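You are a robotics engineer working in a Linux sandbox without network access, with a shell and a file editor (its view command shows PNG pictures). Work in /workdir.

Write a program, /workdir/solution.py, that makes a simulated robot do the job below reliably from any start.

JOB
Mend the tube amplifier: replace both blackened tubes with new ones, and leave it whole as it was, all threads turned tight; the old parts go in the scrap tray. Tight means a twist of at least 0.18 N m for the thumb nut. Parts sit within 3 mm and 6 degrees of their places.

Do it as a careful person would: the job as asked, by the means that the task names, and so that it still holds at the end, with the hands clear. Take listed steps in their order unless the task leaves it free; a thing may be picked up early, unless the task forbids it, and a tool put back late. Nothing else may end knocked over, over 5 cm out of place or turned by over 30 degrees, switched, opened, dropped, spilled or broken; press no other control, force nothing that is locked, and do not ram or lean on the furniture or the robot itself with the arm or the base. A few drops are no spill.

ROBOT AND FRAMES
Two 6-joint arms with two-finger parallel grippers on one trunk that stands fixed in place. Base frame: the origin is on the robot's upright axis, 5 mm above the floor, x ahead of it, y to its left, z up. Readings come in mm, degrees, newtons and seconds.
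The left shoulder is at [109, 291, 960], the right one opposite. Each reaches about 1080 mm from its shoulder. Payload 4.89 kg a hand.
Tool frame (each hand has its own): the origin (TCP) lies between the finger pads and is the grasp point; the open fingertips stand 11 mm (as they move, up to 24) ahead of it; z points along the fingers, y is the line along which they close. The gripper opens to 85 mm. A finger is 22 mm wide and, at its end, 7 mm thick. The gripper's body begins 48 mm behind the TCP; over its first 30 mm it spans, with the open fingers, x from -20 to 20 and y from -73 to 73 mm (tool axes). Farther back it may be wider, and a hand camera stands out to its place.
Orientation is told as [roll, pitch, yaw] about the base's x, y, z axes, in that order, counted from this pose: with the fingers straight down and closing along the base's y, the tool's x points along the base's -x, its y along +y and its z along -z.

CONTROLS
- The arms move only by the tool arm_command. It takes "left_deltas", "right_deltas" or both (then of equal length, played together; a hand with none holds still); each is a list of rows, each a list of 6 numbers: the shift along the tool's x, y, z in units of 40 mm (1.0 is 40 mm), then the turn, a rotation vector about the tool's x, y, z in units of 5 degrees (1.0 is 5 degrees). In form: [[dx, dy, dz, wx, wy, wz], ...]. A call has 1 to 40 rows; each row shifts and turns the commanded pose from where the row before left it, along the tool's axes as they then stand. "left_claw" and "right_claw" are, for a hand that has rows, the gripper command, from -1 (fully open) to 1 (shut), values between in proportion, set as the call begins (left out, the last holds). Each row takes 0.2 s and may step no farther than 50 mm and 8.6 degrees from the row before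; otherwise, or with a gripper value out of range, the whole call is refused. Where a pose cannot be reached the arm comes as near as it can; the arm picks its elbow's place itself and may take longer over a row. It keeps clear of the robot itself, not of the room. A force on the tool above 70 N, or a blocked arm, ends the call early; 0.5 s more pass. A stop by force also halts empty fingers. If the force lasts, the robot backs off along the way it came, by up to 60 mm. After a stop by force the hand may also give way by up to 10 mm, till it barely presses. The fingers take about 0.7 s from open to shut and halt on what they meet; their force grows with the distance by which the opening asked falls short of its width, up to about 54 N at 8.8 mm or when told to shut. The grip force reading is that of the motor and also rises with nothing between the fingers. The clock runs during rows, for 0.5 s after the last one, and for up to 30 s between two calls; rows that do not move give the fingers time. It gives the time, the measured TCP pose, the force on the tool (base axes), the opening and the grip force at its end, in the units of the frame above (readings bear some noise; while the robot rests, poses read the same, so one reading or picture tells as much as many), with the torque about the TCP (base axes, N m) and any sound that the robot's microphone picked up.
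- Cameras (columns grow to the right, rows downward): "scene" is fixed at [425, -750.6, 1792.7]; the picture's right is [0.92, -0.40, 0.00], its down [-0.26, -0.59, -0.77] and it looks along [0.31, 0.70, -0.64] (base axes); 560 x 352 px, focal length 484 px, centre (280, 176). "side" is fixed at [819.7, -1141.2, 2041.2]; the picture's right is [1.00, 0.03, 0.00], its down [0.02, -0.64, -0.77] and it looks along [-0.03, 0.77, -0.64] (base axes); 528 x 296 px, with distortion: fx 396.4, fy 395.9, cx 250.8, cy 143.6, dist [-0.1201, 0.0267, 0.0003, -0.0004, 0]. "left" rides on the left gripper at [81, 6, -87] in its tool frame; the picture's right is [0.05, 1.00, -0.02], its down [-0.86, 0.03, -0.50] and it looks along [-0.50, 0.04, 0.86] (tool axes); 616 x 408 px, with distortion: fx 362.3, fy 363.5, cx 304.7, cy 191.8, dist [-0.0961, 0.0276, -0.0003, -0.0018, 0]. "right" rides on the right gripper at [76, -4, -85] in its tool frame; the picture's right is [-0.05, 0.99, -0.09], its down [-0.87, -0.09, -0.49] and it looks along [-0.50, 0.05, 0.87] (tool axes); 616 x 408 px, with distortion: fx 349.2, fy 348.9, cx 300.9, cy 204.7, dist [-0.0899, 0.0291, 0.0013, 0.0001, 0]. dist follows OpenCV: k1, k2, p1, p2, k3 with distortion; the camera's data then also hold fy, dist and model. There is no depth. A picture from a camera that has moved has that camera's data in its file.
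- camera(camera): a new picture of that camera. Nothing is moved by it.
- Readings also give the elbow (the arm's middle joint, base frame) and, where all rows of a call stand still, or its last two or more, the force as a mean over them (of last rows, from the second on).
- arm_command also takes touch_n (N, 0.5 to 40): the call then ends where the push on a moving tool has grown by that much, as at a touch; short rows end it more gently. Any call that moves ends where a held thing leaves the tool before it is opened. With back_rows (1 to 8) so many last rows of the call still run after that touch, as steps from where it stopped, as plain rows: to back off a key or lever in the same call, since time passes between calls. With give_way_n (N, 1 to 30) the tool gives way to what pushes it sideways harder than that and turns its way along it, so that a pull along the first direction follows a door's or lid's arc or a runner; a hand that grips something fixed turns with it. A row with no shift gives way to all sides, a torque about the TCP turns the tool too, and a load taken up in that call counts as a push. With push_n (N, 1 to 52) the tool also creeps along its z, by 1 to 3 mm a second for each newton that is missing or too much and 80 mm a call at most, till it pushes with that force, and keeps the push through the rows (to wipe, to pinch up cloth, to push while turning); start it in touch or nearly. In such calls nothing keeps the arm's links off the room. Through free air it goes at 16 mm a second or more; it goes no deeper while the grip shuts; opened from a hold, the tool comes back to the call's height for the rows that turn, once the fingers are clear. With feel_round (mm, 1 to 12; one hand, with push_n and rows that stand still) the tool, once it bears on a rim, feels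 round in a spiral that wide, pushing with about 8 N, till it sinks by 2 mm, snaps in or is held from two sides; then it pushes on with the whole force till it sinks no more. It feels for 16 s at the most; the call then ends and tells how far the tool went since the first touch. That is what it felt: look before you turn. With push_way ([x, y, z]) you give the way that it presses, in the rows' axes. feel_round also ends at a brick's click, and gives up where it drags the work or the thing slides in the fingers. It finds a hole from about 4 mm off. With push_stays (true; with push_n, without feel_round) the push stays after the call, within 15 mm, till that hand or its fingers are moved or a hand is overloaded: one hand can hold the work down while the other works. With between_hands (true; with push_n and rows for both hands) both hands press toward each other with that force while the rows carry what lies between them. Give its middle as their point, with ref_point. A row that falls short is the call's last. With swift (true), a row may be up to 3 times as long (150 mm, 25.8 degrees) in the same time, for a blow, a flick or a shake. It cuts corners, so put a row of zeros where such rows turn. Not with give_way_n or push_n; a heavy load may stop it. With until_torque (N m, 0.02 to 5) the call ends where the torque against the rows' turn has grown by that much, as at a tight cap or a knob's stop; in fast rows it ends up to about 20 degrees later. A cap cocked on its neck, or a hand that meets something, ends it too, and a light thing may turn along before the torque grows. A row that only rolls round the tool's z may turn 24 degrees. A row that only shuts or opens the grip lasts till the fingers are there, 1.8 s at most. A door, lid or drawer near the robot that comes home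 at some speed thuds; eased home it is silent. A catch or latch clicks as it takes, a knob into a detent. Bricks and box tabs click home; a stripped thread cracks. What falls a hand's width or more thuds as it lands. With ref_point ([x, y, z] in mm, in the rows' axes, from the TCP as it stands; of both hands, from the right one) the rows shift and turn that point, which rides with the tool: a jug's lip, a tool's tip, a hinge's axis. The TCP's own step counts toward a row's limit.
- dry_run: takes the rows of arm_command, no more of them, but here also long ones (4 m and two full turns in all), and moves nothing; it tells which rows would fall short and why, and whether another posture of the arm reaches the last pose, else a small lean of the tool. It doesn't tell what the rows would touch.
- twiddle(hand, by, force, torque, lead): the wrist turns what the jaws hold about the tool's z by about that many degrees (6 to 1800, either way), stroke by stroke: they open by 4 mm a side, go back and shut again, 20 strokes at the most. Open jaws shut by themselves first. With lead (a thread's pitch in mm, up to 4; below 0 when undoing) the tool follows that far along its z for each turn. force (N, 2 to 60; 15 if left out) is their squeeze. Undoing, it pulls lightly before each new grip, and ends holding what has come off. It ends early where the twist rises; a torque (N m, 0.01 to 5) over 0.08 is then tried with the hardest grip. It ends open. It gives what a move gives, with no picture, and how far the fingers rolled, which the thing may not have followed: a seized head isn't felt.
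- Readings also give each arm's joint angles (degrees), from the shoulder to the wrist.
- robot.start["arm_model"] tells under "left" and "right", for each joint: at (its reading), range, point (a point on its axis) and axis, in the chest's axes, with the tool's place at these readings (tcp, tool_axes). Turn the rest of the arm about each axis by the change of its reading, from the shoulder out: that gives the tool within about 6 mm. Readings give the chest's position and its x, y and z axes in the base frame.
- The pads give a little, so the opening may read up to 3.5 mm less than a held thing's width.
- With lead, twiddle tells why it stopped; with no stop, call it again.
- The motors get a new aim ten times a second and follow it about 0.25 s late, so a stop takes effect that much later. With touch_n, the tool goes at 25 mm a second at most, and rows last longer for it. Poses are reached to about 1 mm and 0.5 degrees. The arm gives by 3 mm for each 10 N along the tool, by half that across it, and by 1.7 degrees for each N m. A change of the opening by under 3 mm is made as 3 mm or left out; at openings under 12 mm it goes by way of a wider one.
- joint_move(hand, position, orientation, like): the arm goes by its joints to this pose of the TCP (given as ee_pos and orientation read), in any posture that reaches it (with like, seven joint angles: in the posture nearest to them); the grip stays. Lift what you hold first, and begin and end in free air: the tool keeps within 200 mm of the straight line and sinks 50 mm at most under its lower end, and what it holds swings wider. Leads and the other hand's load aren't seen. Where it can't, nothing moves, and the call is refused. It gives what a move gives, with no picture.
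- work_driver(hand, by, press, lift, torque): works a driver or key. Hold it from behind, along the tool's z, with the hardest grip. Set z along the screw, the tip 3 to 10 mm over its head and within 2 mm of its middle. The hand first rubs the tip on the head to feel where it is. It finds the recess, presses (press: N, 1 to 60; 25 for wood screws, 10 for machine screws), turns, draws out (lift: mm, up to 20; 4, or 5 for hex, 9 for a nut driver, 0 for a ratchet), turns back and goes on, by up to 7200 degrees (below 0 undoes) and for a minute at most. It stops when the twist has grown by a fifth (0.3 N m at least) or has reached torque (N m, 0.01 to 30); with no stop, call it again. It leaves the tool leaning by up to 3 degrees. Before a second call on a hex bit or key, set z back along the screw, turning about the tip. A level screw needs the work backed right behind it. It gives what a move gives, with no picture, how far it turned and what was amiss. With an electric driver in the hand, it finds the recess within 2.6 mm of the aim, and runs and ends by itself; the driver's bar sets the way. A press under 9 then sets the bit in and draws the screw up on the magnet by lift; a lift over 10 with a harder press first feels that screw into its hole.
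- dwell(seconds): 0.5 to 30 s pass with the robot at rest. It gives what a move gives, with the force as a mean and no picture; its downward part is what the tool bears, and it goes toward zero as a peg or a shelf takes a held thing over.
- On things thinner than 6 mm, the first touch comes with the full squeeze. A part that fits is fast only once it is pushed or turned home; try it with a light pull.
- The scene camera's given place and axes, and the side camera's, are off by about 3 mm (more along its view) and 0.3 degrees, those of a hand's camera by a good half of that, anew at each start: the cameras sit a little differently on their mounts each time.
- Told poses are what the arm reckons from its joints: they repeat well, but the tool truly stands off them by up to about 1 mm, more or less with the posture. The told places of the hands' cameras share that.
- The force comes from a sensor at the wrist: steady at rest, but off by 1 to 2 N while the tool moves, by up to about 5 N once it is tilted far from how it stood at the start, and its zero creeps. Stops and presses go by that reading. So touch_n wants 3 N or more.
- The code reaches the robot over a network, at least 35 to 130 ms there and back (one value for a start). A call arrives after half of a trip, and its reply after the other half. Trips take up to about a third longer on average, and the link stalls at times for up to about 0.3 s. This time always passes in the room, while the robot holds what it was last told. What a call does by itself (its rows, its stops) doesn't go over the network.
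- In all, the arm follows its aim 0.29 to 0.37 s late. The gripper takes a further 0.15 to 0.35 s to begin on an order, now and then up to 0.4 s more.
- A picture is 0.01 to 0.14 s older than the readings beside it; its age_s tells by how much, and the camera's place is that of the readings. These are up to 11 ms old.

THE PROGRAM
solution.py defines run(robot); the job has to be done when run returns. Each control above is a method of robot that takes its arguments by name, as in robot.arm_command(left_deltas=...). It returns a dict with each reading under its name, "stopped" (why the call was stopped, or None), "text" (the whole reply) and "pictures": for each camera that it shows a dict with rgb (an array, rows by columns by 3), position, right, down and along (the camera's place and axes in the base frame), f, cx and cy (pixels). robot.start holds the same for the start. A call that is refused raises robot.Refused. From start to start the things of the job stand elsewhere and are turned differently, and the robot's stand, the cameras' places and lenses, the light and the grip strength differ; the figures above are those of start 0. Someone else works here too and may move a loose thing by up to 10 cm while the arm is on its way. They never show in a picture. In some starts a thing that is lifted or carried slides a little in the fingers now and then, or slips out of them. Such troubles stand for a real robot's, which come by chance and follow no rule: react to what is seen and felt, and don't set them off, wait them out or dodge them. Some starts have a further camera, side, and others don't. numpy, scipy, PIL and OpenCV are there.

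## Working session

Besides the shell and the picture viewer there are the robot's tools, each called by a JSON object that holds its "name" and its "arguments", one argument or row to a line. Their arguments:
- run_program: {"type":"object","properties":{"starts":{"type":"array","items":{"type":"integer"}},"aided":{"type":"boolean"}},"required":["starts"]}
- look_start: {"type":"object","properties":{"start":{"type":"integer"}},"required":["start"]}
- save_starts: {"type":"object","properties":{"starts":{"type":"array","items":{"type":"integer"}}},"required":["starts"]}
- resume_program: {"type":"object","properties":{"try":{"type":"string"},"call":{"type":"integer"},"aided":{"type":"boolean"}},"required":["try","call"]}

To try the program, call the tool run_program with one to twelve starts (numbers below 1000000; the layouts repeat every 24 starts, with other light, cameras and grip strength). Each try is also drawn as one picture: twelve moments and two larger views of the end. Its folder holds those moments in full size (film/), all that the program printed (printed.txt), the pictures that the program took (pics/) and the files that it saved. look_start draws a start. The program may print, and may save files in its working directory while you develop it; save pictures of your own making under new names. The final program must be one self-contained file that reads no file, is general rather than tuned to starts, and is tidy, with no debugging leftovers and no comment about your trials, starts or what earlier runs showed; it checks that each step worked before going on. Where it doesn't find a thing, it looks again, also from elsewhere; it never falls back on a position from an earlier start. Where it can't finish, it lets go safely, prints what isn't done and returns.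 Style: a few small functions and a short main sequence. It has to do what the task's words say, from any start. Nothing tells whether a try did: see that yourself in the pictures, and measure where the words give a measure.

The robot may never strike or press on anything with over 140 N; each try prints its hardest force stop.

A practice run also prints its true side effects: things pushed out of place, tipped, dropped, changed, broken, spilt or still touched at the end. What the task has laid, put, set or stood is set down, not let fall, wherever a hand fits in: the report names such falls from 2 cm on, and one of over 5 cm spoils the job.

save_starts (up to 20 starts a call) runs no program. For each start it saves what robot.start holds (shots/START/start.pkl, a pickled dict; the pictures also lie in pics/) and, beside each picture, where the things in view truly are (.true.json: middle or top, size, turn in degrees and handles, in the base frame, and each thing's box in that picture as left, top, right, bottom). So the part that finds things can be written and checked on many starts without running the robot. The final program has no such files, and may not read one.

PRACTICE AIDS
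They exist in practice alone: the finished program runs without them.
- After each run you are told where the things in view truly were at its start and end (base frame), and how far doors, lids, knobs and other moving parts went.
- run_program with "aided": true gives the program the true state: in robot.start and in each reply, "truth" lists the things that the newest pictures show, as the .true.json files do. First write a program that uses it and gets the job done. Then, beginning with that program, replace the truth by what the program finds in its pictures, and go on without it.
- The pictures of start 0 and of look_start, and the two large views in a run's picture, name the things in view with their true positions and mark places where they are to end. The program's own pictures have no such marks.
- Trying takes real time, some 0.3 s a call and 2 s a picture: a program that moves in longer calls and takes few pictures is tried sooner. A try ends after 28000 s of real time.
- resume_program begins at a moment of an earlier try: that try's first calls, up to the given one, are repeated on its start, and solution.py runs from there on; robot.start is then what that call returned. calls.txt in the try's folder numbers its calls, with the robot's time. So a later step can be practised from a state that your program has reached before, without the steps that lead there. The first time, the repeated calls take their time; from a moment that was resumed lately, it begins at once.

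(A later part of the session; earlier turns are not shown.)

```bash
cd /workdir && cat src/e_parts.py
```

```text
# ---------------------------------------------------------------- the things of the job

# Measures are nominal: each is multiplied by the scale that is measured between the nuts.
# Heights are counted from the deck of the chassis.
STUD_Y, SOCKET_Y = 60.2, 26.0
MAT, SOCKET_TOP, SHOULDER, BAR_TOP, CAGE_TOP, STUD_TOP = -50.3, 11.7, 89.5, 99.0, 104.7, 114.7
PITCH, TIGHT = 1.0, 0.35     # the nuts' thread in mm, and the twist in N m to which they are turned


class Thing:
    """Something with a flat top; its frame has its origin in the middle of that top."""

    turns = range(-90, 90, 2)      # the turns that a search tries
    give = (4, 4, 8, 3, 3, 4)      # how far a fit may move it
    least_share = 0.6              # how much of its outline must be seen
    levels = (MAT,)                # the heights on which it can come to lie
    fitted, seen_by, decoys, tries, mishaps = False, None, (), 0, 0

    def __init__(self, scale, pose=None, seat=None):
        self.scale, self.pose, self.seat = scale, pose, seat
        self.size = np.multiply(self.SIZE, scale)
        points = lattice(*(np.linspace(-length / 2 + 3, length / 2 - 3, int(length / 26) + 2) for length in self.size))
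        self.balls = np.column_stack([points - self.size / 2 * Z, np.full(len(points), 4)])

    def outline(self, eye):
        return self.edges(eye / self.scale) * self.scale

    def solids(self):
        return [block(self.pose, self.size * [-0.5, -0.5, -1], self.size * [0.5, 0.5, 0])]

    def restings(self, point, yaw):
        """The poses in which it can rest on a point."""
        return [level(*point + self.size * Z, yaw)]

    def refit(self, picture, pose, span, turns=(0,), give=None):
        return fit([picture], self.outline, sweep(picture, self.outline, pose, span, turns)[1], give or self.give)

    def examine(self, picture, span):
        """Its fit in a close picture, within span of where it is believed to be: (share, pose)."""
        return 0.0, None

    def search(self, picture, near, span):
        """The best match within span of a point, at its height or a mat's thickness lower: (share, pose)."""
        yaw = 0 if self.pose is None else bearing(self.pose[:, 0])
        return max((self.refit(picture, pose, span, self.turns)
                    for drop in (0, 9) for pose in self.restings(near - drop * Z, yaw)), key=first)


class Stand(Thing):
    name, SIZE = "tube stand", (45.0, 107.0, 13.0)

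    def edges(self, eye):
        return np.vstack([rectangle(*self.SIZE[:2]), circle(10, y=-29), circle(10, y=29)])


class Tray(Thing):
    name, SIZE = "scrap tray", (1.0, 1.0, 32.0)

    def solids(self):
        x, y, height = self.size * [0.5, 0.5, 1]
        return [block(self.pose @ turn(Z, angle), (*low, -height), (x, y, 0))
                for angle in (0, 180) for low in ((x - 4, -y), (-x, y - 4))]

    def search(self, picture, near, span):
        """The rectangle that is blue at the height of both its rim and its foot; its size is measured too."""
        for spot in spots(picture, near + 31 * Z, span, 75, blueness, 2):
            (grid, rim), (_, foot) = (picture.plan(spot - drop * Z, 130, 1.0) for drop in (0, 25))
            blue, radii = np.minimum(blueness(rim), blueness(foot)), np.linalg.norm(grid - spot, axis=2)
            inner, outer = (np.percentile(np.nan_to_num(blue[zone]), 80) for zone in (radii < 50, abs(radii - 110) < 10))
            patches = ndimage.label(ndimage.binary_opening(blue > 0.35 * inner + 0.65 * outer))[0]
            patch = np.isin(patches, patches[radii < 50]) & (patches > 0)
            if patch.sum() > 4000 and np.isfinite(blue[ndimage.binary_dilation(patch, iterations=3)]).all():
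                hull = cv2.convexHull(grid[patch][:, :2].astype(np.float32))
                centre, sides, yaw = cv2.minAreaRect(hull)
                if 90 < min(sides) and max(sides) < 160 and cv2.contourArea(hull) > 0.88 * np.prod(sides):
                    self.size[:2] = sides
                    return 1.0, level(*centre, spot[2], yaw)
        return 0.0, None

    def contains(self, part):
        points = at(inv(self.pose) @ part.pose, part.balls[:, :3])
        return np.all(np.abs(points[:, :2]) < self.size[:2] / 2) and points[:, 2].mean() < 3


class Chassis(Thing):
    """Its frame has its origin on the deck between the sockets, and y toward the transformers."""

    name, SIZE = "chassis", (134.6, 174.0, -MAT)
    turns, give, least_share = range(-25, 26), (4, 4, 0.5, 0, 0, 3), 0.5
    cover = ()      # the solids that hide parts of it

    def solids(self):
        boxes = [((-80, -87, MAT), (68, 164, 0), 0), ((-58, 97, 0), (58, 156, 53), 0)]
        for y in (-STUD_Y, STUD_Y):
            boxes += [((0, y, 0), (0, y, SHOULDER - 3), 5), ((0, y, 0), (0, y, STUD_TOP - 2), 3)]
        return [block(self.pose, *(np.multiply(measure, self.scale) for measure in box)) for box in boxes]

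    def edges(self, eye):
        edges = [rectangle(134.6, 250.8) + (0, 38.4, -2.5)]
        for k in (-1, 1):
            edges += [rectangle(28, 56.4) + (31.1 * k, 127, 52.2), flanks(eye, 5, 15, SHOULDER - 2, 10, STUD_Y * k),
                      flanks(eye, 2.9, SHOULDER + 2, STUD_TOP - 2, 14, STUD_Y * k),
                      circle(17, SOCKET_TOP, SOCKET_Y * k), circle(4.2, SOCKET_TOP, SOCKET_Y * k, 12)]
        edges = np.vstack(edges)
        rays = edges[:, 0] + np.arange(8, 130, 6)[:, None, None] * unit(eye - edges[:, 0])
        free = gaps(at(self.pose, rays.reshape(-1, 3) * self.scale), [*self.solids(), *self.cover])
        return edges[free.reshape(len(rays), -1).min(axis=0) > 0]


class Part(Thing):
    """A part of the amplifier that slips over the two studs; seat is its pose in the chassis' frame."""

    slack = 12.0                   # how much wider than the part the fingers open
    play = (1, 8, 4, 8, 1, 1.5)    # how far it may lie off in the fingers
    wobble = (3, 3, 1, 0, 0, 3)    # how far a close look may move it
    spins = (0,)                   # the turns about its z that leave it the same
    perch = 12.0                   # how far over the expected height it may be let go
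    parked_yaws = (-90, 90, -45, 45, 0)
    slant_cost = 0.1               # the merit lost for each degree by which the hand leans
    bearable = -29                 # the merit of a plan under which the part is rather laid down on the way
    low = True                     # whether the fingertips come down to what it lies on
    locks = False                  # whether it is felt to sit fast in its seat

    @property
    def opening(self):
        return self.size[0] + self.slack

    def edges(self, eye):
        return np.vstack([rectangle(*self.SIZE[:2]), *(circle(3.6, y=y, count=20) for y in (-STUD_Y, STUD_Y))])

    def laid(self, point, yaw):
        """The pose in which it is put down on a point."""
        return self.restings(point, yaw)[0]

    def examine(self, picture, span):
        return self.refit(picture, self.pose, span, range(-8, 9, 2), self.wobble)

    def hold(self, slant=0, yaw=90):
        """The tool's pose in the part's frame."""
        depth = min(self.size[2] - 1.5, 20) - 10 * np.sin(np.radians(abs(slant)))
        return level(0, 0, -depth, yaw) @ turn(Y, slant) @ FINGERS_DOWN @ shift(z=-fingertip(self.size[0]))

    def holds(self, pose):
        """The ways to take it from a pose: (merit, that pose as the hold sees it, hold)."""
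        return [(-abs(slant) * self.slant_cost, pose @ turn(Z, spin), self.hold(slant, yaw))
                for spin, slant, yaw in product(self.spins, (0, -15, 15, -28, 28), (-90, 90))]

    def grip(self, hand, squeeze):
        hand.grip(self.size[0] - squeeze)
        if abs(hand.width - self.size[0]) > 4:
            raise Trouble("the fingers have missed the %s" % self.name)

    def loosen(self, hand):
        if not hand.lift(self.travel):
            raise Trouble("the %s does not come free" % self.name)

    def fasten(self, hand, goal):
        if abs(self.enter(hand, goal)) > 5.5:
            raise Trouble("the %s does not go down on the studs" % self.name)

    def enter(self, hand, goal):
        """Lower it to its seat, feeling for the way in if it stops on a rim: the height left over the seat."""
        above = shift(z=self.entry + 5) @ goal
        if hand.lower(above, 0) > 3:
            raise Trouble("something is in the way of the %s" % self.name)
        hand.settle(above)
        if hand.lower(goal, 7) > self.entry / 2:
            hand.press(10, feel_round=4)
        hand.relax()
        return hand.over(goal)


class Cage(Part):
    name, SIZE = "cage", (54.4, 157.2, CAGE_TOP)
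    travel, entry = 130, 12        # over its seat: the height that clears all, and that at which it meets the studs
    parking, levels, low = (-20, 440, MAT), (MAT, 9), False


class Bar(Part):
    name, SIZE = "retainer bar", (21.4, 140.0, BAR_TOP - SHOULDER)
    travel, entry = 45, 26
    parking, levels = (-20, 250, MAT), (MAT, 0, 55, SHOULDER + 9, STUD_TOP)

    @property
    def low(self):
        return not self.fitted


class Nut(Part):
    """A disc on a short hub. One that lies hub up is turned over in two moves, by way of standing on its rim."""

    name, SIZE, DISC = "thumb nut", (25.2, 25.2, 12.6), 8.7
    turns, spins, parked_yaws = range(0, 360, 15), range(0, 180, 30), range(-180, 180, 30)
    play, least_share = (1, 8, 2, 4, 0, 0), 0.62
    travel, entry, slant_cost, locks = 30, 10, 0.5, True
    parking, levels = (-70, 310, MAT), (MAT, 0, CAGE_TOP + 9)

    def edges(self, eye):
        if eye[2] > -self.DISC / 2:
            face, back, middle = 0, -self.DISC, [circle(3.2, count=16)]
        else:
            face, back, middle = -self.DISC, 0, [circle(radius, -self.SIZE[2], count=16) for radius in (3.2, 6.5)]
        return np.vstack([circle(12.6, face, count=36), near_half(eye, circle(12.6, back)), *middle])

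    def restings(self, point, yaw):
        return [level(*point + height * self.scale * Z, yaw) @ turn(Y, -angle) @ shift(z=self.DISC / 2 * self.scale)
                for angle, height in ((0, self.SIZE[2] - self.DISC / 2), (90, 12.4), (180, self.DISC / 2))]

    def refit(self, *arguments, **options):
        """Seen on its rim it is easily mistaken, so such a match counts for less."""
        share, pose = super().refit(*arguments, **options)
        return share - 0.2 * (abs(pose[2, 2]) < 0.7), pose

    def laid(self, point, yaw):
        return self.restings(point, yaw)[1 if self.pose[2, 2] < -0.7 else 0]

    def examine(self, picture, span):
        flipped = self.pose @ shift(z=-self.size[2]) @ turn(Y, 180)
        share, pose = self.refit(picture, flipped, span, give=self.wobble)
        return max(super().examine(picture, span), (0 if self.fitted else share - 0.05, pose), key=first)

    def holds(self, pose):
        if pose[2, 2] > 0.7:
            return super().holds(pose)
        flipped = pose[2, 2] < -0.7
        by_corner = (shift(z=-self.DISC / 2 * self.scale) @ turn(X, 180 * flipped) @ turn(Y, 52) @ FINGERS_DOWN
                     @ shift(7.5, 0, 1.5 - fingertip(self.size[0])))
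        return [(-5, pose @ turn(Z, spin), by_corner) for spin in (self.turns if flipped else [bearing(pose[2])])]

    def regrip(self, hand, roll, squeeze):
        """Let go, wind the wrist to a roll and grip again."""
        hand.grip(self.size[0] + 9)
        hand.spin(roll - hand.roll())
        self.grip(hand, squeeze)

    def loosen(self, hand):
        for stroke in range(15):
            self.regrip(hand, 160, 5 if stroke else HARDEST)
            hand.spin(-320, pitch=PITCH)
            if not hand.is_anchored():
                return super().loosen(hand)
        raise Trouble("the thumb nut does not come off")

    def start_thread(self, hand, goal):
        mouth = shift(z=self.entry) @ goal @ inv(hand.hold) @ turn(Z, hand.roll() + 160) @ hand.hold
        hand.spin(-160 - hand.roll())
        hand.settle(shift(z=5) @ mouth)
        if hand.lower(mouth, 8) > -1:
            hand.press(8, feel_round=4)
        hand.spin(320, 8, push_n=6)
        hand.relax()
        if not hand.is_anchored():
            raise Trouble("the thumb nut does not take the thread")

    def tighten(self, hand):
        """Turn it on in small steps, and tell whether the twist has come up to TIGHT in three of them running."""
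        self.regrip(hand, -60, HARDEST)
        running = 0
        for _ in range(30):
            hand.spin(4, pitch=PITCH)
            running = running + 1 if hand.twist > TIGHT else 0
            if running == 3:
                return True
        return False

    def fasten(self, hand, goal):
        self.start_thread(hand, goal)
        for stroke in range(12):
            self.regrip(hand, -160, 3)
            hand.spin(320, 23 if stroke < 6 else 8, PITCH, until_torque=0.1)
            if (hand.stopped or stroke > 7) and self.tighten(hand):
                if hand.over(goal) > 4:
                    raise Trouble("the thumb nut jams over the cage")
                return
        raise Trouble("the thumb nut does not come tight")


class Tube(Part):
    """A tube's frame has its origin in the middle of its base, and z toward the glass top."""

    SIZE = (28.8, 28.8, 87.8)
    BASE, GRIP, DOME, TOP = 10.2, 40.0, 53.5, 65.3
    turns, spins = range(0, 360, 4), range(0, 360, 10)
    give, wobble, play = (5, 5, 5, 7, 7, 0), (3, 3, 3, 4, 4, 0), (4, 1, 8, 2, 12, 0)
    slack, travel, entry, locks = 8.0, 95, 12, True
    parking, parked_yaws, levels = (-30, -380, MAT), range(-180, 180, 30), (MAT, 3)

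    def __init__(self, scale, pose=None, seat=None):
        super().__init__(scale, pose, seat)
        self.balls = np.vstack([beads(-2 * Z, 51 * Z, 15, 6), beads(-18 * Z, -14 * Z, 5, 2)]) * scale

    def edges(self, eye):
        rims = np.vstack([circle(15.2, z) for z in (-self.BASE, self.BASE - 0.3)])
        squash = np.array([1, 1, (self.TOP - self.DOME) / 14.4])
        dome = at(frame(0 * Z, np.cross(Z, eye), (eye - self.DOME * Z) / squash), circle(14.4)) * squash
        return np.vstack([flanks(eye, 15.4, -9, 9, 10), flanks(eye, 14.4, 14, 52, 14), flanks(eye, 3.7, -21, -18, 2),
                          near_half(eye, rims), dome[dome[:, :, 2].min(axis=1) > 0] + self.DOME * Z])

    def solids(self):
        return [block(self.pose, -6 * Z * self.scale, 51 * Z * self.scale, 15.4 * self.scale)]

    def restings(self, point, yaw):
        return [level(*point + 15 * self.scale * Z, yaw) @ turn(Y, -90), level(*point + 22.5 * self.scale * Z, yaw)]

    @property
    def low(self):
        return self.pose[2, 2] < 0.7

    def examine(self, picture, span):
        share, pose = super().examine(picture, span)
        return share, self.pose if self.fitted else pose

    def hold(self, slant, height=GRIP, roll=0, sink=12.8):
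        """The tool at a slant to the axis, with its lowest corner by sink under the axis of a lying tube."""
        a, r = np.radians([slant, abs(roll)])
        bite = ((sink * self.scale - 22 * np.sin(r)) / np.cos(r) - 9.5 * abs(np.cos(a))) / np.sin(a)
        return (shift(z=height * self.scale) @ turn(Y, slant) @ FINGERS_DOWN @ turn(Z, 180 * (slant < 90))
                @ shift(z=bite - fingertip(self.size[0])))

    def holds(self, pose):
        if pose[2, 2] > 0.7:
            return [(-abs(slant - 40) / 20, pose @ turn(Z, spin), self.hold(slant))
                    for slant, spin in product((40, 50, 30, 60, 15), self.spins)]
        upward = pose @ turn(Z, bearing(pose[2]))
        pinches = [(roll, 12.8) for roll in range(-30, 31, 10)] + [(0, 6), (-10, 9), (10, 9)]
        return [(-abs(abs(slant - 89) - 35) / 20 - (roll / 11) ** 2 - abs(height - self.GRIP) / 10 - (12.8 - sink),
                 upward @ turn(Z, roll), self.hold(slant, height, roll, sink)) for height, slant, (roll, sink)
                in product((self.GRIP, 25, 0), (35, 45, 55, 65, 75, 89, 91, 105, 120, 135, 145), pinches)]

    def pull(self, hand, way, stride, **options):
        self.grip(hand, HARDEST)
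        start = hand.pose
        hand.rise(way, stride, **options)
        if hand.is_laden():
            hand.move(start, 3)
            raise Trouble("the tube does not leave its socket")

    def loosen(self, hand):
        """If it still sits fast, a brisk pull frees the tube before the chassis can follow it."""
        if hand.is_anchored():
            self.pull(hand, 70, 80, swift=True)
        else:
            super().loosen(hand)

    def fasten(self, hand, goal):
        """Seek the hole along the way that the tube can swing in the fingers, let it right itself, and press it home."""
        if all(self.enter(hand, shift(*aside * np.cross(goal[:3, 1], Z)) @ goal) > 6 for aside in (0, 0, 4, -4)):
            raise Trouble("the tube does not find its socket")
        for force in (38, 52, 52):
            hand.grip(self.size[0] + 5)
            self.grip(hand, HARDEST)
            hand.press(force)
            hand.relax()
            if ("snap" in hand.heard or force > 38) and hand.is_anchored():
                return
            hand.lower(hand.pose, 10)
        raise Trouble("the tube does not snap into its socket")


class OldTube(Tube):
    name, least_share, perch = "blackened tube", 0.45, 30

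    def solids(self):
        return super().solids() if self.fitted else []


class NewTube(Tube):
    name, bearable = "new tube", -9

    def search(self, picture, near, span):
        """Its red base shows where to look; it may lie or stand."""
        found = [(0.0, None)]
        for spot in spots(picture, near + 11 * Z, span, 17, redness, 6):
            ray = (at(picture.pose) - spot) / (at(picture.pose) - spot)[2]
            for share, pose in (self.refit(picture, level(*spot) @ turn(Y, -90), 7, self.turns),
                                self.refit(picture, level(*spot + 11 * ray), 18)):
                facing = pose @ turn(Z, bearing(at(inv(pose), at(picture.pose))))
                base, glass = (np.median(redness(picture.colours(at(facing, lattice([13], [-7, 0, 7], heights)))))
                               for heights in ((-5, 0, 5), (35, 42, 49)))
                found.append((share * (base - glass > 0.25), pose))
        return max(found, key=first)
```

```bash
cd /workdir && cat src/f_bench.py
```

```text
# ---------------------------------------------------------------- the bench

WORKPLACE = np.array([750.0, 100.0, 800.0])      # the middle of the region in which the amplifier's deck is sought
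MAP_SPAN, MAP_CELL = 750, 3
AROUND = ((70, 380), (-60, 300), (-100, -210), (50, -290), (160, -80), (170, 130), (170, -350), (-130, 40))


def spot_amplifier(pictures):
    """The rough pose of the chassis, from the dark silhouette of its cage and transformers: (merit, pose)."""
    bodies = [lattice((-27, 27), (-78, 78), (0, CAGE_TOP)), *(lattice((7 * k, 53 * k), (97, 154), (0, 52)) for k in (-1, 1))]
    shades = [np.nan_to_num(darkness(picture.rgb), nan=-5) for picture in pictures]

    def merit(pose):
        return sum(contrast(*view, [at(pose, body) for body in bodies], 15) for view in zip(pictures, shades))

    places = np.vstack([spots(picture, WORKPLACE + 52 * Z, 750, 80, darkness, 5) for picture in pictures]) - 52 * Z
    starts = [sorted((level(*place, yaw) for yaw in range(0, 360, 20)), key=merit)[-3:] for place in places]
    return max((climb(merit, start, 16, 10) for start in sum(starts, [])), key=first, default=(0, None))


def find_nuts(picture, rough):
    """Points on the lines of sight to the two nuts on the cage."""
    nuts = np.array([[0, STUD_Y, 0], [0, -STUD_Y, 0]])
    edges = np.vstack([rectangle(*Cage.SIZE[:2]) - 13 * Z,
                       *(circle(radius, count=count) + nut for nut in nuts for radius, count in ((12.6, 36), (3.2, 12)))])
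    pose = max((sweep(picture, lambda eye: edges, rough @ shift(z=CAGE_TOP + height), 35, range(-8, 9))
                for height in range(-15, 42, 4)), key=first)[1]
    shares, poses = zip(*(Nut(1).refit(picture, pose @ shift(*nut), 3, give=(9, 9, 9, 0, 0, 0)) for nut in nuts))
    if min(shares) < 0.5:
        raise Trouble("the two thumb nuts are not seen")
    return np.array([at(pose) for pose in poses])


def bare_ground(picture, centre):
    """Which cells of the bench's map round centre a picture shows as plain, bright ground."""
    grid, rgb = picture.plan(centre, MAP_SPAN, MAP_CELL)
    slope = np.linalg.norm(np.gradient(blur(np.log(rgb + 20), 1.2), axis=(0, 1)), axis=(0, 3))
    plain = (slope < 0.055) & (rgb.max(axis=2) > 70) & (np.linalg.norm(grid - at(picture.pose), axis=2) < 560)
    return ndimage.binary_erosion(plain, iterations=2)


class Bench:
    """The two hands, and all that has been found on the bench."""

    def __init__(self, robot):
        self.robot, self.hands, self.tray = robot, [Hand(robot, side) for side in MIRROR], Tray(1.0)
        self.hand = self.hands[0]      # the one that is at work
        self.chassis, self.things, self.middle, self.bare = None, [], None, False

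    def point(self, *measures):
        """A point that is given by nominal measures in the chassis' frame."""
        return at(self.chassis.pose, np.multiply(measures, self.chassis.scale))

    def solids(self, but=None, floor=-25):
        ground = block(shift(*self.point(0, 0, MAT)), (-2000, -2000, -500), (2000, 2000, floor))
        bodies = [thing.solids() for thing in [self.chassis, *self.things] if thing is not but]
        return sum(bodies + [hand.solids(hand.pose, 0) for hand in self.hands if hand.bracing], [ground])

    def twins(self, thing):
        return [other for other in self.things if other is not thing and type(other) is type(thing)]

    def nearest_hand(self, point):
        return min(self.hands, key=lambda hand: np.linalg.norm(point - hand.base))

    def other(self, hand):
        return self.hands[hand is self.hands[0]]

    def rest(self, hand):
        pose = MIRROR[hand.side] @ REST @ MIRROR[hand.side]
        if hand.bracing:
            hand.rise(40, 5)
            hand.bracing = False
        if apart(hand.pose, pose) > 100:
            hand.travel(pose, self.solids(floor=30))

    def withdraw(self):
        self.rest(self.hand)
        self.rest(self.other(self.hand))

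    def travel(self, hand, goal, width=None):
        """Take a hand to a pose, with the other one out of the way unless it holds the chassis."""
        if not self.other(hand).bracing:
            self.rest(self.other(hand))
        self.hand = hand
        hand.travel(hand.eased(goal), self.solids(hand.part, floor=30), width)

    def view(self, target, distance, yaw):
        """A picture of a point from about this far off; yaw is counted from the front of the chassis."""
        hand = self.nearest_hand(target)
        for farther, swerve in product((0, 40, 90, 160), (0, -25, 25, -60, 60)):
            aim = at(hand.mount) + (distance + farther) * SIGHT
            pose = level(*target, bearing(self.chassis.pose[:, 0]) + yaw + swerve) @ FINGERS_DOWN @ shift(*-aim)
            pose = hand.eased(pose, aim)
            if reaches(hand.side, pose) and clearance(hand.balls(pose, OPEN), self.solids(floor=30)) > 30:
                self.travel(hand, pose, OPEN)
                return hand.look()
        raise Trouble("no camera can be brought to %s" % np.round(target))

    def find_amplifier(self, pictures):
        """Measure the closed amplifier: where it stands and how large it is."""
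        merit, rough = spot_amplifier(pictures)
        if merit < 0.8:
            raise Trouble("the amplifier is not seen")
        self.chassis, self.things = Chassis(1.0, rough), [Cage(1.2, rough @ shift(z=1.2 * CAGE_TOP))]
        views = [self.view(self.point(0, 0, CAGE_TOP), 220, yaw) for yaw in (-65, 0, 65)]
        left, right = (triangulate(views, sightings) for sightings in zip(*(find_nuts(view, rough) for view in views)))
        scale = np.hypot(*(left - right)[:2]) / (2 * STUD_Y)
        top = frame((left + right) / 2 - 13.3 * scale * Z, left - right, Z)
        top = fit(views, lambda eye: rectangle(*Cage.SIZE[:2]) * scale, top, (0, 0, 5, 0, 0, 0))[1]
        transformers = lattice((-35, -27, 27, 35), (115, 130, 145), [52]) * scale
        pose = min((top @ level(0, 0, -CAGE_TOP * scale, yaw) for yaw in (0, 180)),
                   key=lambda way: np.nanmean([view.colours(at(way, transformers)) for view in views]))
        self.chassis, self.things, self.middle = Chassis(scale, pose), [], at(pose, (MAT - 4) * scale * Z)

    def fitted(self, kind, y, height):
        """A part that sits on the chassis."""
        seat = shift(0, y * self.chassis.scale, height * self.chassis.scale)
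        part = kind(self.chassis.scale, self.chassis.pose @ seat, seat)
        part.fitted = True
        self.things.append(part)
        return part

    def measure_chassis(self):
        """See where the chassis stands now, with all that sits on it."""
        chassis, parts = self.chassis, [thing for thing in self.things if thing.fitted]
        chassis.cover = [solid for part in parts for solid in part.solids()]
        for yaws, span in (((-55, 55), 25), ((0, 70), 120), ((-70, 0), 120)):
            views = [self.view(self.point(0, 10, 70), 200 + span, yaw) for yaw in yaws]
            share, pose = max((fit(views, chassis.outline, chassis.refit(view, chassis.pose, span, chassis.turns)[1],
                                   chassis.give) for view in views), key=first)
            if share > chassis.least_share:
                for part in parts:
                    part.pose = pose @ inv(chassis.pose) @ part.pose
                chassis.pose = pose
                return
        raise Trouble("the chassis is not seen")

    def spot(self, thing, picture, near, span, levels=(MAT,)):
        """Search a picture for a thing on the ground or on the chassis: (share, pose).

        Its twin and what it was mistaken for are left out.
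        """
        for pose in [*(twin.pose for twin in self.twins(thing)), *thing.decoys]:
            picture.blot(placed(pose, thing.balls + [0, 0, 0, 3]))
        found, solids = [(0.0, None)], self.solids(thing)
        for height in levels:
            share, pose = thing.search(picture, np.r_[near[:2], self.point(0, 0, height)[2]], span)
            outside = share and gaps(at(pose)[None], self.chassis.solids()[:2])[0] > -8
            if outside and (height == MAT or clearance(placed(pose, thing.balls), solids) < 15):
                found.append((share, pose))
        return max(found, key=first)

    def note(self, thing, share, pose):
        """Note where a thing is if enough of it was seen, and tell whether it was."""
        if share > thing.least_share:
            thing.pose = pose
            self.things += [thing] * (thing not in self.things)
            if thing.seat is not None:
                offset = inv(self.chassis.pose @ thing.seat) @ pose
                thing.fitted = np.hypot(*offset[:2, 3]) < 7 and offset[2, 3] > -12 and offset[2, 2] > 0.9
                thing.pose = self.chassis.pose @ thing.seat if thing.fitted else pose
        return share > thing.least_share

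    def look_round(self, needed, wanted=()):
        """Look round the chassis till the needed things are found, noting the wanted ones and the bare ground."""
        missing = [*needed, *wanted]
        for count, (yaw, (x, y)) in enumerate(product((0, -90, 90), AROUND)):
            centre = self.point(x, y, MAT)
            with suppress(Trouble):
                picture = self.view(centre, 400, yaw)
                self.bare |= bare_ground(picture, self.middle)
                missing = [thing for thing in missing if not self.note(thing, *self.spot(thing, picture, centre, 260))]
            if count >= 3 and not set(needed) & set(missing):
                return
        raise Trouble("the %s is not found" % missing[0].name)

    def locate(self, thing):
        """Find a thing again: near where it was, or else anywhere on the bench."""
        near, best = at(thing.pose), (0.0, None)
        for yaw in np.roll((0, -90, 90), thing.mishaps // 2):
            if best[0] < thing.least_share + 0.2:
                picture = self.view(near, 300, yaw)
                best = max(best, self.spot(thing, picture, near, 140, thing.levels), thing.examine(picture, 4), key=first)
        if not self.note(thing, *best):
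            self.look_round([thing])

    def free_places(self, part):
        """Poses in which a part lies on bare ground, well away from all else, the best first: (merit, pose)."""
        rooms, solids = ndimage.distance_transform_edt(self.bare) * MAP_CELL, self.solids(part, floor=-200)
        wish, places = self.point(*part.parking), []
        for cell in np.argwhere(rooms[::6, ::6] > 20) * 6:
            point = np.r_[cell * MAP_CELL - MAP_SPAN + self.middle[:2], wish[2]]
            for yaw in part.parked_yaws if np.linalg.norm(point - self.nearest_hand(point).base) < 1060 else ():
                pose = part.laid(point, bearing(self.chassis.pose[:, 0]) + yaw)
                balls = placed(pose, part.balls)
                room = ndimage.map_coordinates(rooms, (cell + (balls[:, :2] - point[:2]) / MAP_CELL).T, order=0).min()
                gap = clearance(balls, solids) if room > 9 else 0
                if gap > 20:
                    merit = -35 / min(room, 40) - 100 / min(gap, part.size[2] + 30) + (abs(yaw) == 90) / 2
                    places.append((merit - np.linalg.norm(point - wish) / 60, pose))
        return sorted(places, key=first, reverse=True)

    def tray_places(self, tube):
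        """Poses for a tube along a side of the tray, best those from which it has least far to settle: (merit, pose)."""
        twin, places = self.twins(tube)[0], []
        held = np.vstack([tube.balls, beads((0, -22, tube.GRIP), (0, 22, tube.GRIP), 13, 2)])
        for quarter, side, margin, tilt in product(range(4), (-1, 1), (36, 39, 43), (0, 12, 24)):
            aside = self.tray.size[1 - quarter % 2] / 2 - margin
            pose = (self.tray.pose @ level(0, 0, -27, 90 * quarter)
                    @ tube.laid(np.array([21, side * aside, 1]), 0) @ turn(Y, tilt))
            if clearance(placed(pose, tube.balls), self.tray.solids()) > 3:
                lift = sum(3 for z in range(0, 30, 3) if clearance(placed(shift(z=z) @ pose, held), Tube.solids(twin)) < 0)
                crosswise = abs(pose[:2, 1] @ twin.pose[:2, 2])
                places.append(((aside - 2 * lift - 0.8 * tilt) / 6 - 15 * crosswise, pose))
        return sorted(places, key=first, reverse=True)

    def seats(self, part):
        return [(0, self.chassis.pose @ part.seat @ turn(Z, spin)) for spin in part.spins]

    def best_place(self, hand, part, hold, places):
        """The place, of those given best first, that a hand serves best with this hold: (merit, pose)."""
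        solids, best = self.solids(part), (-np.inf, None)
        for merit, pose in places:
            merit -= places[0][0]
            if merit - 0.3 > best[0]:
                best = max(best, (merit + hand.comfort(pose @ hold, part.size[0] + 7, solids), pose), key=first)
        return best

    def plan(self, part, places, least=-np.inf):
        """The best way to bring a part to one of the places: (merit, hand, its pose as the hold sees it, hold, place).

        Holds whose merit is under least are left out. After mishaps the merits are shaken, so that others are tried.
        """
        solids, best, known = self.solids(part), (-np.inf,), {}
        chance, main = np.random.default_rng(part.mishaps), self.nearest_hand(at(self.chassis.pose))
        takes = [(merit + hand.comfort(pose @ hold, part.opening, solids) - (hand is not main)
                  - 2 * max(0, part.mishaps - 1) * chance.random(), hand, pose, hold)
                 for hand, (merit, pose, hold) in product(self.hands, part.holds(part.pose)) if merit > least]
        for merit, hand, pose, hold in sorted(takes, key=first, reverse=True):
            if merit - 0.3 > best[0]:
                key = hand.side, hold.tobytes()
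                if key not in known:
                    known[key] = self.best_place(hand, part, hold, places)
                best = max(best, (merit + known[key][0], hand, pose, hold, known[key][1]), key=first)
        return best

    def plan_pull(self, tube):
        """How to pull a tube while the other hand presses on the deck: (merit, hand, its pose, hold, the other's pose)."""
        hand, solids = self.nearest_hand(at(tube.pose)), self.solids(tube)
        helper, around, presses, plans = self.other(hand), self.solids(floor=40), [], [(-np.inf,) * 5]
        for x, y in product((-32, -45, -56, 32), (0, -26, 26, -50)):
            point = self.point(x, tube.seat[1, 3] / tube.scale + y, 0)
            for swerve, tilt, roll in product((0, -20, 20), (0, 15, 30, 45, 55), (0, -150, 150)):
                pose = (level(*point + (1 + 11 * np.sin(np.radians(tilt))) * Z, bearing(point - helper.base) + swerve)
                        @ turn(Y, -tilt) @ turn(Z, roll) @ FINGERS_DOWN @ shift(z=-fingertip(0)))
                if reaches(helper.side, pose):
                    presses.append((helper.comfort(shift(z=4) @ pose, 0, around) - np.hypot(x, y) / 8 - tilt / 30, pose))
        pulls = [(hand.comfort(pose @ hold, tube.opening, solids) + 3 * (pose @ hold)[:3, 2] @ unit(helper.base - at(pose)),
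                  pose, hold) for pose in (tube.pose @ turn(Z, spin) for spin in tube.spins)
                 for hold in (tube.hold(slant, 32) for slant in (20, 30, 45))]
        for merit, pose, hold in sorted(pulls, key=first, reverse=True)[:8]:
            body = hand.solids(pose @ hold, tube.opening)
            plans += [(merit + worth, hand, pose, hold, press) for worth, press in sorted(presses, key=first)[-40:]
                      if clearance(helper.balls(press, 0), body) > 6]
        return max(plans, key=first)

    def handy_places(self, part):
        """The free places from which the hand that serves the chassis can take a part in its best hold."""
        hand, solids, places = self.nearest_hand(at(self.chassis.pose)), self.solids(part), self.free_places(part)
        laid = part.laid(0 * Z, 0)
        _, pose, hold = max(part.holds(laid), key=first)
        return [(merit, place) for merit, place in places
                if hand.comfort(shift(z=-8) @ place @ inv(laid) @ pose @ hold @ shift(z=-15), OPEN, solids) > -1.5]
```

```bash
cd /workdir && cat src/g_moves.py src/z_main.py; cat dbg.py
```

```text
# ---------------------------------------------------------------- taking and placing

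def hover(pose):
    """The pose from which the hand sees what it is about to take, or has let go, at this one."""
    return shift(z=40) @ pose @ shift(z=-35)


def sight(hand, part, span):
    """Check by the hand's camera that a part is within span of where it is believed to be, and note just where."""
    share, pose = part.examine(hand.look(), span)
    if share > part.least_share:
        part.pose = pose
    return share > part.least_share


def choose(bench, part, places):
    """The plan for a part. If it cannot go straight to a place in a good hold, it is first laid down more handily."""
    merit, *plan = bench.plan(part, places, least=-3)
    if merit < part.bearable - 4 * part.tries:
        relay = bench.plan(part, bench.handy_places(part))
        plan = relay[1:] if relay[0] - 6 > merit else plan
    if not plan:
        raise Trouble("neither hand can get at the %s" % part.name)
    return plan


def approach(bench, part, places):
    """Bring a hand over a part, and see that the part is still there: (hand, its pose, hold, place)."""
    part.decoys, misses = [], 0
    if part.mishaps > 1 and not part.fitted:
        bench.locate(part)
    for _ in range(8):
        hand, pose, hold, place = choose(bench, part, places(part))
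        if apart(hand.pose, hover(pose @ hold)) < 60 and part.seen_by is hand:
            return hand, pose, hold, place
        bench.travel(hand, hover(pose @ hold), part.opening)
        part.seen_by = hand if sight(hand, part, 4 if part.fitted else 20) else None
        if not part.seen_by:
            misses += 1
            part.decoys += [part.pose] * (misses > 1 and not part.fitted)
            if part.fitted and misses % 2:
                bench.measure_chassis()
            else:
                bench.locate(part)
    raise Trouble("the %s is not where it was seen" % part.name)


def grasp(bench, hand, part, pose, hold):
    """Come down on a part and grip it. Beside a low part the fingers feel for the ground."""
    part.seen_by = None
    bench.travel(hand, shift(z=35) @ pose @ hold, part.opening)
    left = hand.lower(pose @ hold, 20 * part.low)
    if left > (11 if part.low else 5):
        raise Trouble("the fingers meet something on their way to the %s" % part.name)
    felt = shift(z=left + 1.5 + fingertip(part.size[0]) - fingertip(part.opening) if hand.stopped else 0)
    hand.settle(felt @ pose @ hold)
    part.grip(hand, 7)
    hand.part, hand.heard, hand.taken_from = part, "", pose if isinstance(part, Tube) else felt @ pose
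    hand.hold = nudged(hold, step_between(hand.taken_from @ hold, hand.pose) * ALONG_PADS)


def take(bench, hand, part, pose, hold):
    """Grip a part and lift it, out of its seat if it sits in one."""
    grasp(bench, hand, part, pose, hold)
    if part.fitted:
        part.loosen(hand)
        part.fitted = False
    else:
        hand.rise(part.travel if at(pose)[2] - part.size[2] > bench.point(0, 0, -20)[2] else 40, 12)


def check_hold(hand):
    """See how the part lies in the fingers now; it can have slid and turned between them."""
    part, picture = hand.part, hand.look()
    picture.pose, before = hand.mount, inv(hand.hold)
    slide = at(sweep(picture, part.outline, before, 14)[1])[0] - at(before)[0]
    guesses = [shift(x, 0, 15) @ turn(Y, angle) @ shift(z=-15) @ before @ shift(z=z * part.play[2])
               for x, angle, z in product((0, slide), (0, -8, 8), (0, -0.4, 0.4))]
    share, pose = max((fit([picture], part.outline, guess, part.play, (3, 2.5, 2, 1.5, 1.2, 0.8, 0.8), in_view=0.4)
                       for guess in guesses), key=first)
    if share > 0.9 * part.least_share:
        hand.hold = inv(pose)
    return share > 0.9 * part.least_share


def release(hand):
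    """Open the fingers a little and draw them up and away."""
    part, hand.part = hand.part, None
    part.pose, part.seen_by = hand.pose @ inv(hand.hold), None
    hand.grip(part.size[0] + 7)
    hand.rise(40, 15)
    hand.move(hand.pose @ shift(z=-35))


def put(bench, hand, place):
    """Take the held part to a place and leave it there, made fast if the place is its seat."""
    part = hand.part
    home = not isinstance(part, OldTube) and apart(place, bench.chassis.pose @ part.seat) < 1
    height = shift(z=part.travel if home else 40)
    bench.travel(hand, height @ place @ hand.hold)
    if not check_hold(hand) and home:
        raise Trouble("the %s is not seen in the fingers" % part.name)
    hand.move(height @ place @ hand.hold)
    if home:
        part.fasten(hand, place @ hand.hold)
    elif not -19 < hand.lower(place @ hand.hold, 22) < part.perch:
        raise Trouble("the %s does not come to rest where it should" % part.name)
    part.fitted = home
    release(hand)
    if home:
        part.pose = place
    if not (home and part.locks or sight(hand, part, 2 if home else 25)):
        bench.locate(part)


def bring(bench, part, places):
    """Bring a part to one of the poses that places(part) gives."""
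    hand, pose, hold, place = approach(bench, part, places)
    take(bench, hand, part, pose, hold)
    put(bench, hand, place)


def recover(bench):
    """After a mishap, free the hand: set down what it still holds, or look for what it has lost."""
    hand, part = bench.hand, bench.hand.part
    if not part:
        hand.grip(hand.width + 4)
        return hand.rise(45, 15)
    if abs(hand.width - part.size[0]) < 4 and not hand.is_anchored() and hand.lift(part.travel):
        part.fitted = False
        place = bench.best_place(hand, part, hand.hold, bench.free_places(part))[1]
        return put(bench, hand, hand.taken_from if place is None else place)
    release(hand)
    bench.locate(part)


# ---------------------------------------------------------------- the job

def seek_amplifier(bench):
    """Find the amplifier in the first pictures, or else in more of them, taken from high over the bench."""
    pictures = [Picture(shot) for shot in bench.robot.start["pictures"].values()]
    for lookout in ((600, 300, 1200), (560, 600, 1250), (680, 220, 1250)):
        with suppress(Trouble):
            return bench.find_amplifier(pictures)
        for hand in sorted(bench.hands, key=lambda each: each is not bench.hand):
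            pose = MIRROR[hand.side] @ shift(*lookout) @ FINGERS_DOWN @ MIRROR[hand.side]
            hand.follow(hand.route(pose, (70, 0)))
            pictures.append(hand.look())
    bench.find_amplifier(pictures[-6:])


def survey(bench):
    """Find all the things of the job, and list the job's steps as (action, part)."""
    seek_amplifier(bench)
    scale = bench.chassis.scale
    covers = [bench.fitted(Nut, y, CAGE_TOP + Nut.SIZE[2]) for y in (STUD_Y, -STUD_Y)]
    covers += [bench.fitted(Cage, 0, CAGE_TOP), bench.fitted(Bar, 0, BAR_TOP)]
    old = [bench.fitted(OldTube, y, SOCKET_TOP + Tube.BASE) for y in (-SOCKET_Y, SOCKET_Y)]
    new = [NewTube(scale, seat=tube.seat) for tube in old[::-1]]
    bench.look_round([bench.tray, *new], [Stand(scale)])
    for tube in new:
        bench.locate(tube)
    return ([(park, part) for part in covers] + [(action, tube) for tube in old for action in (unplug, scrap)]
            + [(mount, part) for part in new + covers[::-1]])


def park(bench, part):
    bring(bench, part, bench.free_places)
    return part.pose[2, 2] > 0.9 and not part.fitted


def unplug(bench, tube):
    """If the other hand can hold the chassis down, pull a tube out and stand it back in its socket loosely."""
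    bench.measure_chassis()
    merit, hand, pose, hold, press = bench.plan_pull(tube)
    if tube.fitted and merit > -np.inf:
        helper = bench.other(hand)
        helper.grip(0)
        bench.travel(helper, shift(z=30) @ press)
        helper.brace(press)
        bench.travel(hand, hover(pose @ hold), tube.opening)
        grasp(bench, hand, tube, pose, hold)
        tube.pull(hand, 26, 2)
        tube.enter(hand, pose @ hand.hold)
        release(hand)
        tube.pose = bench.chassis.pose @ tube.seat
        bench.withdraw()
    return True


def scrap(bench, tube):
    for twin in bench.twins(tube):
        if not twin.fitted:
            bench.locate(twin)
    bench.measure_chassis()
    bring(bench, tube, bench.tray_places)
    bench.locate(bench.tray)
    return bench.tray.contains(tube)


def mount(bench, part):
    bench.measure_chassis()
    bring(bench, part, bench.seats)
    return part.fitted


def work(bench, action, part):
    """Do a step till it has worked, putting things right after a mishap."""
    mishap, part.mishaps = False, 0
    for tries in range(12):
        part.tries = tries
        try:
            if mishap:
                recover(bench)
                bench.withdraw()
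                mishap = False
            if action(bench, part):
                return
        except Trouble as trouble:
            print("Trying anew, as", trouble)
            mishap, part.mishaps = True, part.mishaps + 1
    raise Trouble("the %s cannot be brought to its place" % part.name)


def run(robot):
    bench, steps = Bench(robot), []
    try:
        steps = survey(bench)
        while steps:
            work(bench, *steps[0])
            del steps[0]
        print("The amplifier is mended.")
    except Trouble as trouble:
        undone = ", ".join("%s the %s" % (action.__name__, part.name) for action, part in steps)
        print("Giving up, as %s. Not done: %s." % (trouble, undone or "the whole job"))
        with suppress(Trouble):
            recover(bench)
    if bench.chassis and not bench.hand.part:
        with suppress(Trouble):
            bench.withdraw()


# ================================================================ DEBUG TAIL
import pickle, io, sys, base64, zlib, traceback, time as _time
np.set_printoptions(precision=1, suppress=True, linewidth=200)
_G = globals(); _LOG = []; _print = print; _ST = {'n': 0, 't': 0.0}
def log(*a):
    with open('log.txt', 'a') as f: f.write(' '.join(map(str, a)) + '\n')
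def print(*a):
    _print('[%d %.0fs]' % (_ST['n'], _ST['t']), *a); log('##', *a)
def _stack():
    f, o = sys._getframe(2), []
    while f and f.f_code.co_name != 'run':
        if f.f_code.co_name not in ('play', 'follow', 'w', '<listcomp>', '<genexpr>', '<lambda>', 'bring', 'call'): o.append(f.f_code.co_name)
        f = f.f_back
    return '/'.join(o[:4][::-1])
class Proxy:
    def __init__(s, r): s.r = r; s.start = r.start; s.Refused = r.Refused; s.truth = {}
    def __getattr__(s, name):
        def call(**k):
            _ST['n'] += 1; n = _ST['n']; r = getattr(s.r, name)(**k); _ST['t'] = r.get('time_s', _ST['t'])
            if name == 'camera':
                log(n, _stack(), 'camera', k['camera']); s.truth[n] = r.get('truth'); pickle.dump(s.truth, open('truth.pkl', 'wb')); return r
            sides = [h for h in ('left', 'right') if h + '_deltas' in k or k.get('hand') == h]
            o = {a: (round(b, 2) if isinstance(b, float) else b) for a, b in k.items() if 'deltas' not in a and a not in ('push_way', 'hand') and 'claw' not in a}
            for h in sides:
                rows = np.array(k.get(h + '_deltas', [[0] * 6])); w = '' if h + '_claw' not in k else 'W%.1f' % ((1 - k[h + '_claw']) * 42.5)
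                log(n, '%.1f' % _ST['t'], _stack(), h[0], len(rows), w, o or '', '->', np.array(r[h + '_ee_pos']), np.array(r[h + '_orientation']),
                    'F', np.array(r[h + '_wrist_force']), 'T', r[h + '_wrist_torque'], 'w', r[h + '_width'], 'g', r[h + '_grip_force'],
                    (r['stopped'] or '')[:200], r.get('heard') or '')
            if name != 'arm_command' or 'feel_round' in k: log('   TEXT', ' | '.join(l for l in r['text'].split('\n') if not l.startswith(('left_', 'right_', 'chest', 'time')))[:500])
            return r
        return call
class _P(pickle.Pickler):
    def persistent_id(s, o):
        if isinstance(o, Proxy): return '@robot'
        if (isinstance(o, type) or callable(o)) and _G.get(getattr(o, '__name__', '')) is o and getattr(o, '__module__', '') == __name__: return o.__name__
def _save(name, o):
    with open(name, 'wb') as f: _P(f).dump(o)
def _wrap(owner, name, show):
    f = owner[name] if isinstance(owner, dict) else getattr(owner, name)
    def w(*a, **k):
        t = _time.process_time(); r = f(*a, **k)
        try: s = show(r, *a)
        except Exception as e: s = repr(e)
        if s is not None: log('   ', name, s, 'cpu%.1f' % (_time.process_time() - t))
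        return r
    owner.__setitem__(name, w) if isinstance(owner, dict) else setattr(owner, name, w)
def _p(p): return None if p is None else '%s y%.1f z%s' % (at(p), bearing(p[:, 0]), np.array2string(p[:3, 2], precision=2))
_wrap(Thing, 'refit', lambda r, t, *a: '%s %.2f %s' % (t.name, r[0], _p(r[1])) if 'search' not in _stack() else None)
_wrap(Bench, 'spot', lambda r, b, t, *a: '%s %.2f %s' % (t.name, r[0], _p(r[1])) if r[0] > .3 else None)
_wrap(Bench, 'measure_chassis', lambda r, b, *a: _p(b.chassis.pose))
_wrap(Bench, 'find_amplifier', lambda r, b, *a: '%.3f %s' % (b.chassis.scale, _p(b.chassis.pose)))
_wrap(Bench, 'plan', lambda r, b, t, *a: '%s %s' % (t.name, r[1:] and '%.1f %s slant %.0f take %s put %s at %s' % (r[0], r[1].side, np.degrees(np.arccos(min(1, -r[3][2, 2]))), posture_of(r[1].side, r[2] @ r[3])[3:], posture_of(r[1].side, r[4] @ r[3])[3:], _p(r[4]))))
_wrap(Bench, 'plan_pull', lambda r, b, t: '%.1f' % r[0])
_wrap(_G, 'check_hold', lambda r, h, *a: '%s %.2f part in tool %s' % (r, max(_ST['fits'][-6:]), _p(inv(h.hold))))
_ST['fits'] = []
_wrap(_G, 'fit', lambda r, *a: _ST['fits'].append(r[0]))
_wrap(_G, 'take', lambda r, b, h, *a: 'part in tool %s' % _p(inv(h.hold)))
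def _looked(r, h, *a):
    _save('look_%03d.pkl' % _ST['n'], dict(side=h.side, pose=h.pose, mount=h.mount, width=h.width, hold=h.hold, part=h.part, chassis=_ST['bench'].chassis, things=_ST['bench'].things))
_wrap(Hand, 'look', _looked)
def run(robot):
    robot = Proxy(robot)
    try:
        if _STATE:
            class U(pickle.Unpickler):
                def persistent_load(s, i): return robot if i == '@robot' else _G[i]
            bench, steps, k0, _ST['n'] = U(io.BytesIO(zlib.decompress(base64.b64decode(_STATE)))).load(); _ST['bench'] = bench
        else:
            bench = _ST['bench'] = Bench(robot); steps = survey(bench); k0 = 0
        k = k0 - 1
        for k, (action, part) in list(enumerate(steps))[k0:_STOP]:
            _save('state_%d.pkl' % k, (bench, steps, k, _ST['n']))
            log('==== STEP', k, action.__name__, part.name, 'call', _ST['n'], 't', _ST['t'])
            work(bench, action, part)
        _save('state_%d.pkl' % (k + 1), (bench, steps, k + 1, _ST['n']))
        print('done to step', k)
        for hand in bench.hands: bench.rest(hand)
    except Exception:
        print('FAILED', traceback.format_exc()[-700:])
```

```bash
cd /workdir && grep -n "==== STEP" runs/029_start64/log.txt | sed -n 8,11p; cat lg.py
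```

```text
300:==== STEP 7 scrap blackened tube call 231 t 541.8
341:==== STEP 8 mount new tube call 259 t 605.6
422:==== STEP 9 mount new tube call 320 t 726.6
496:==== STEP 10 mount retainer bar call 374 t 845.7
#!/usr/bin/env python3
# lg.py run from to : compact log between two call numbers
import sys,re
a,b=int(sys.argv[2]),int(sys.argv[3]); n=0
for l in open(f'/workdir/runs/{sys.argv[1]}/log.txt'):
    m=re.match(r'(\d+) ',l)
    if m: n=int(m[1])
    if a<=n<=b and ' camera ' not in l and '/rest/' not in l:
        l=re.sub(r'stopped in row (\d+) \(\w+ hand\): (the force on the tool changed|.{0,40}).*?(the measured one|$)',lambda m:f'STOP{m[1]} '+('' if 'changed' in m[2] else m[2]),l.rstrip())
        l=re.sub(r' cpu0\.\d','',l); l=re.sub(r'\s+',' ',l).replace('[ ','[').replace(' ]',']').replace("'",'').replace('travel/travel','travel').replace('z[0. 0. 1.]','')
        if 'T' not in sys.argv[4:]: l=re.sub(r' T \[.*?\]','',l)
        l=re.sub(r'^(\d+) [\d.]+ (\w+/)*(\w+/\w+)',r'\1 \3',l)
        print(l[:260])
```

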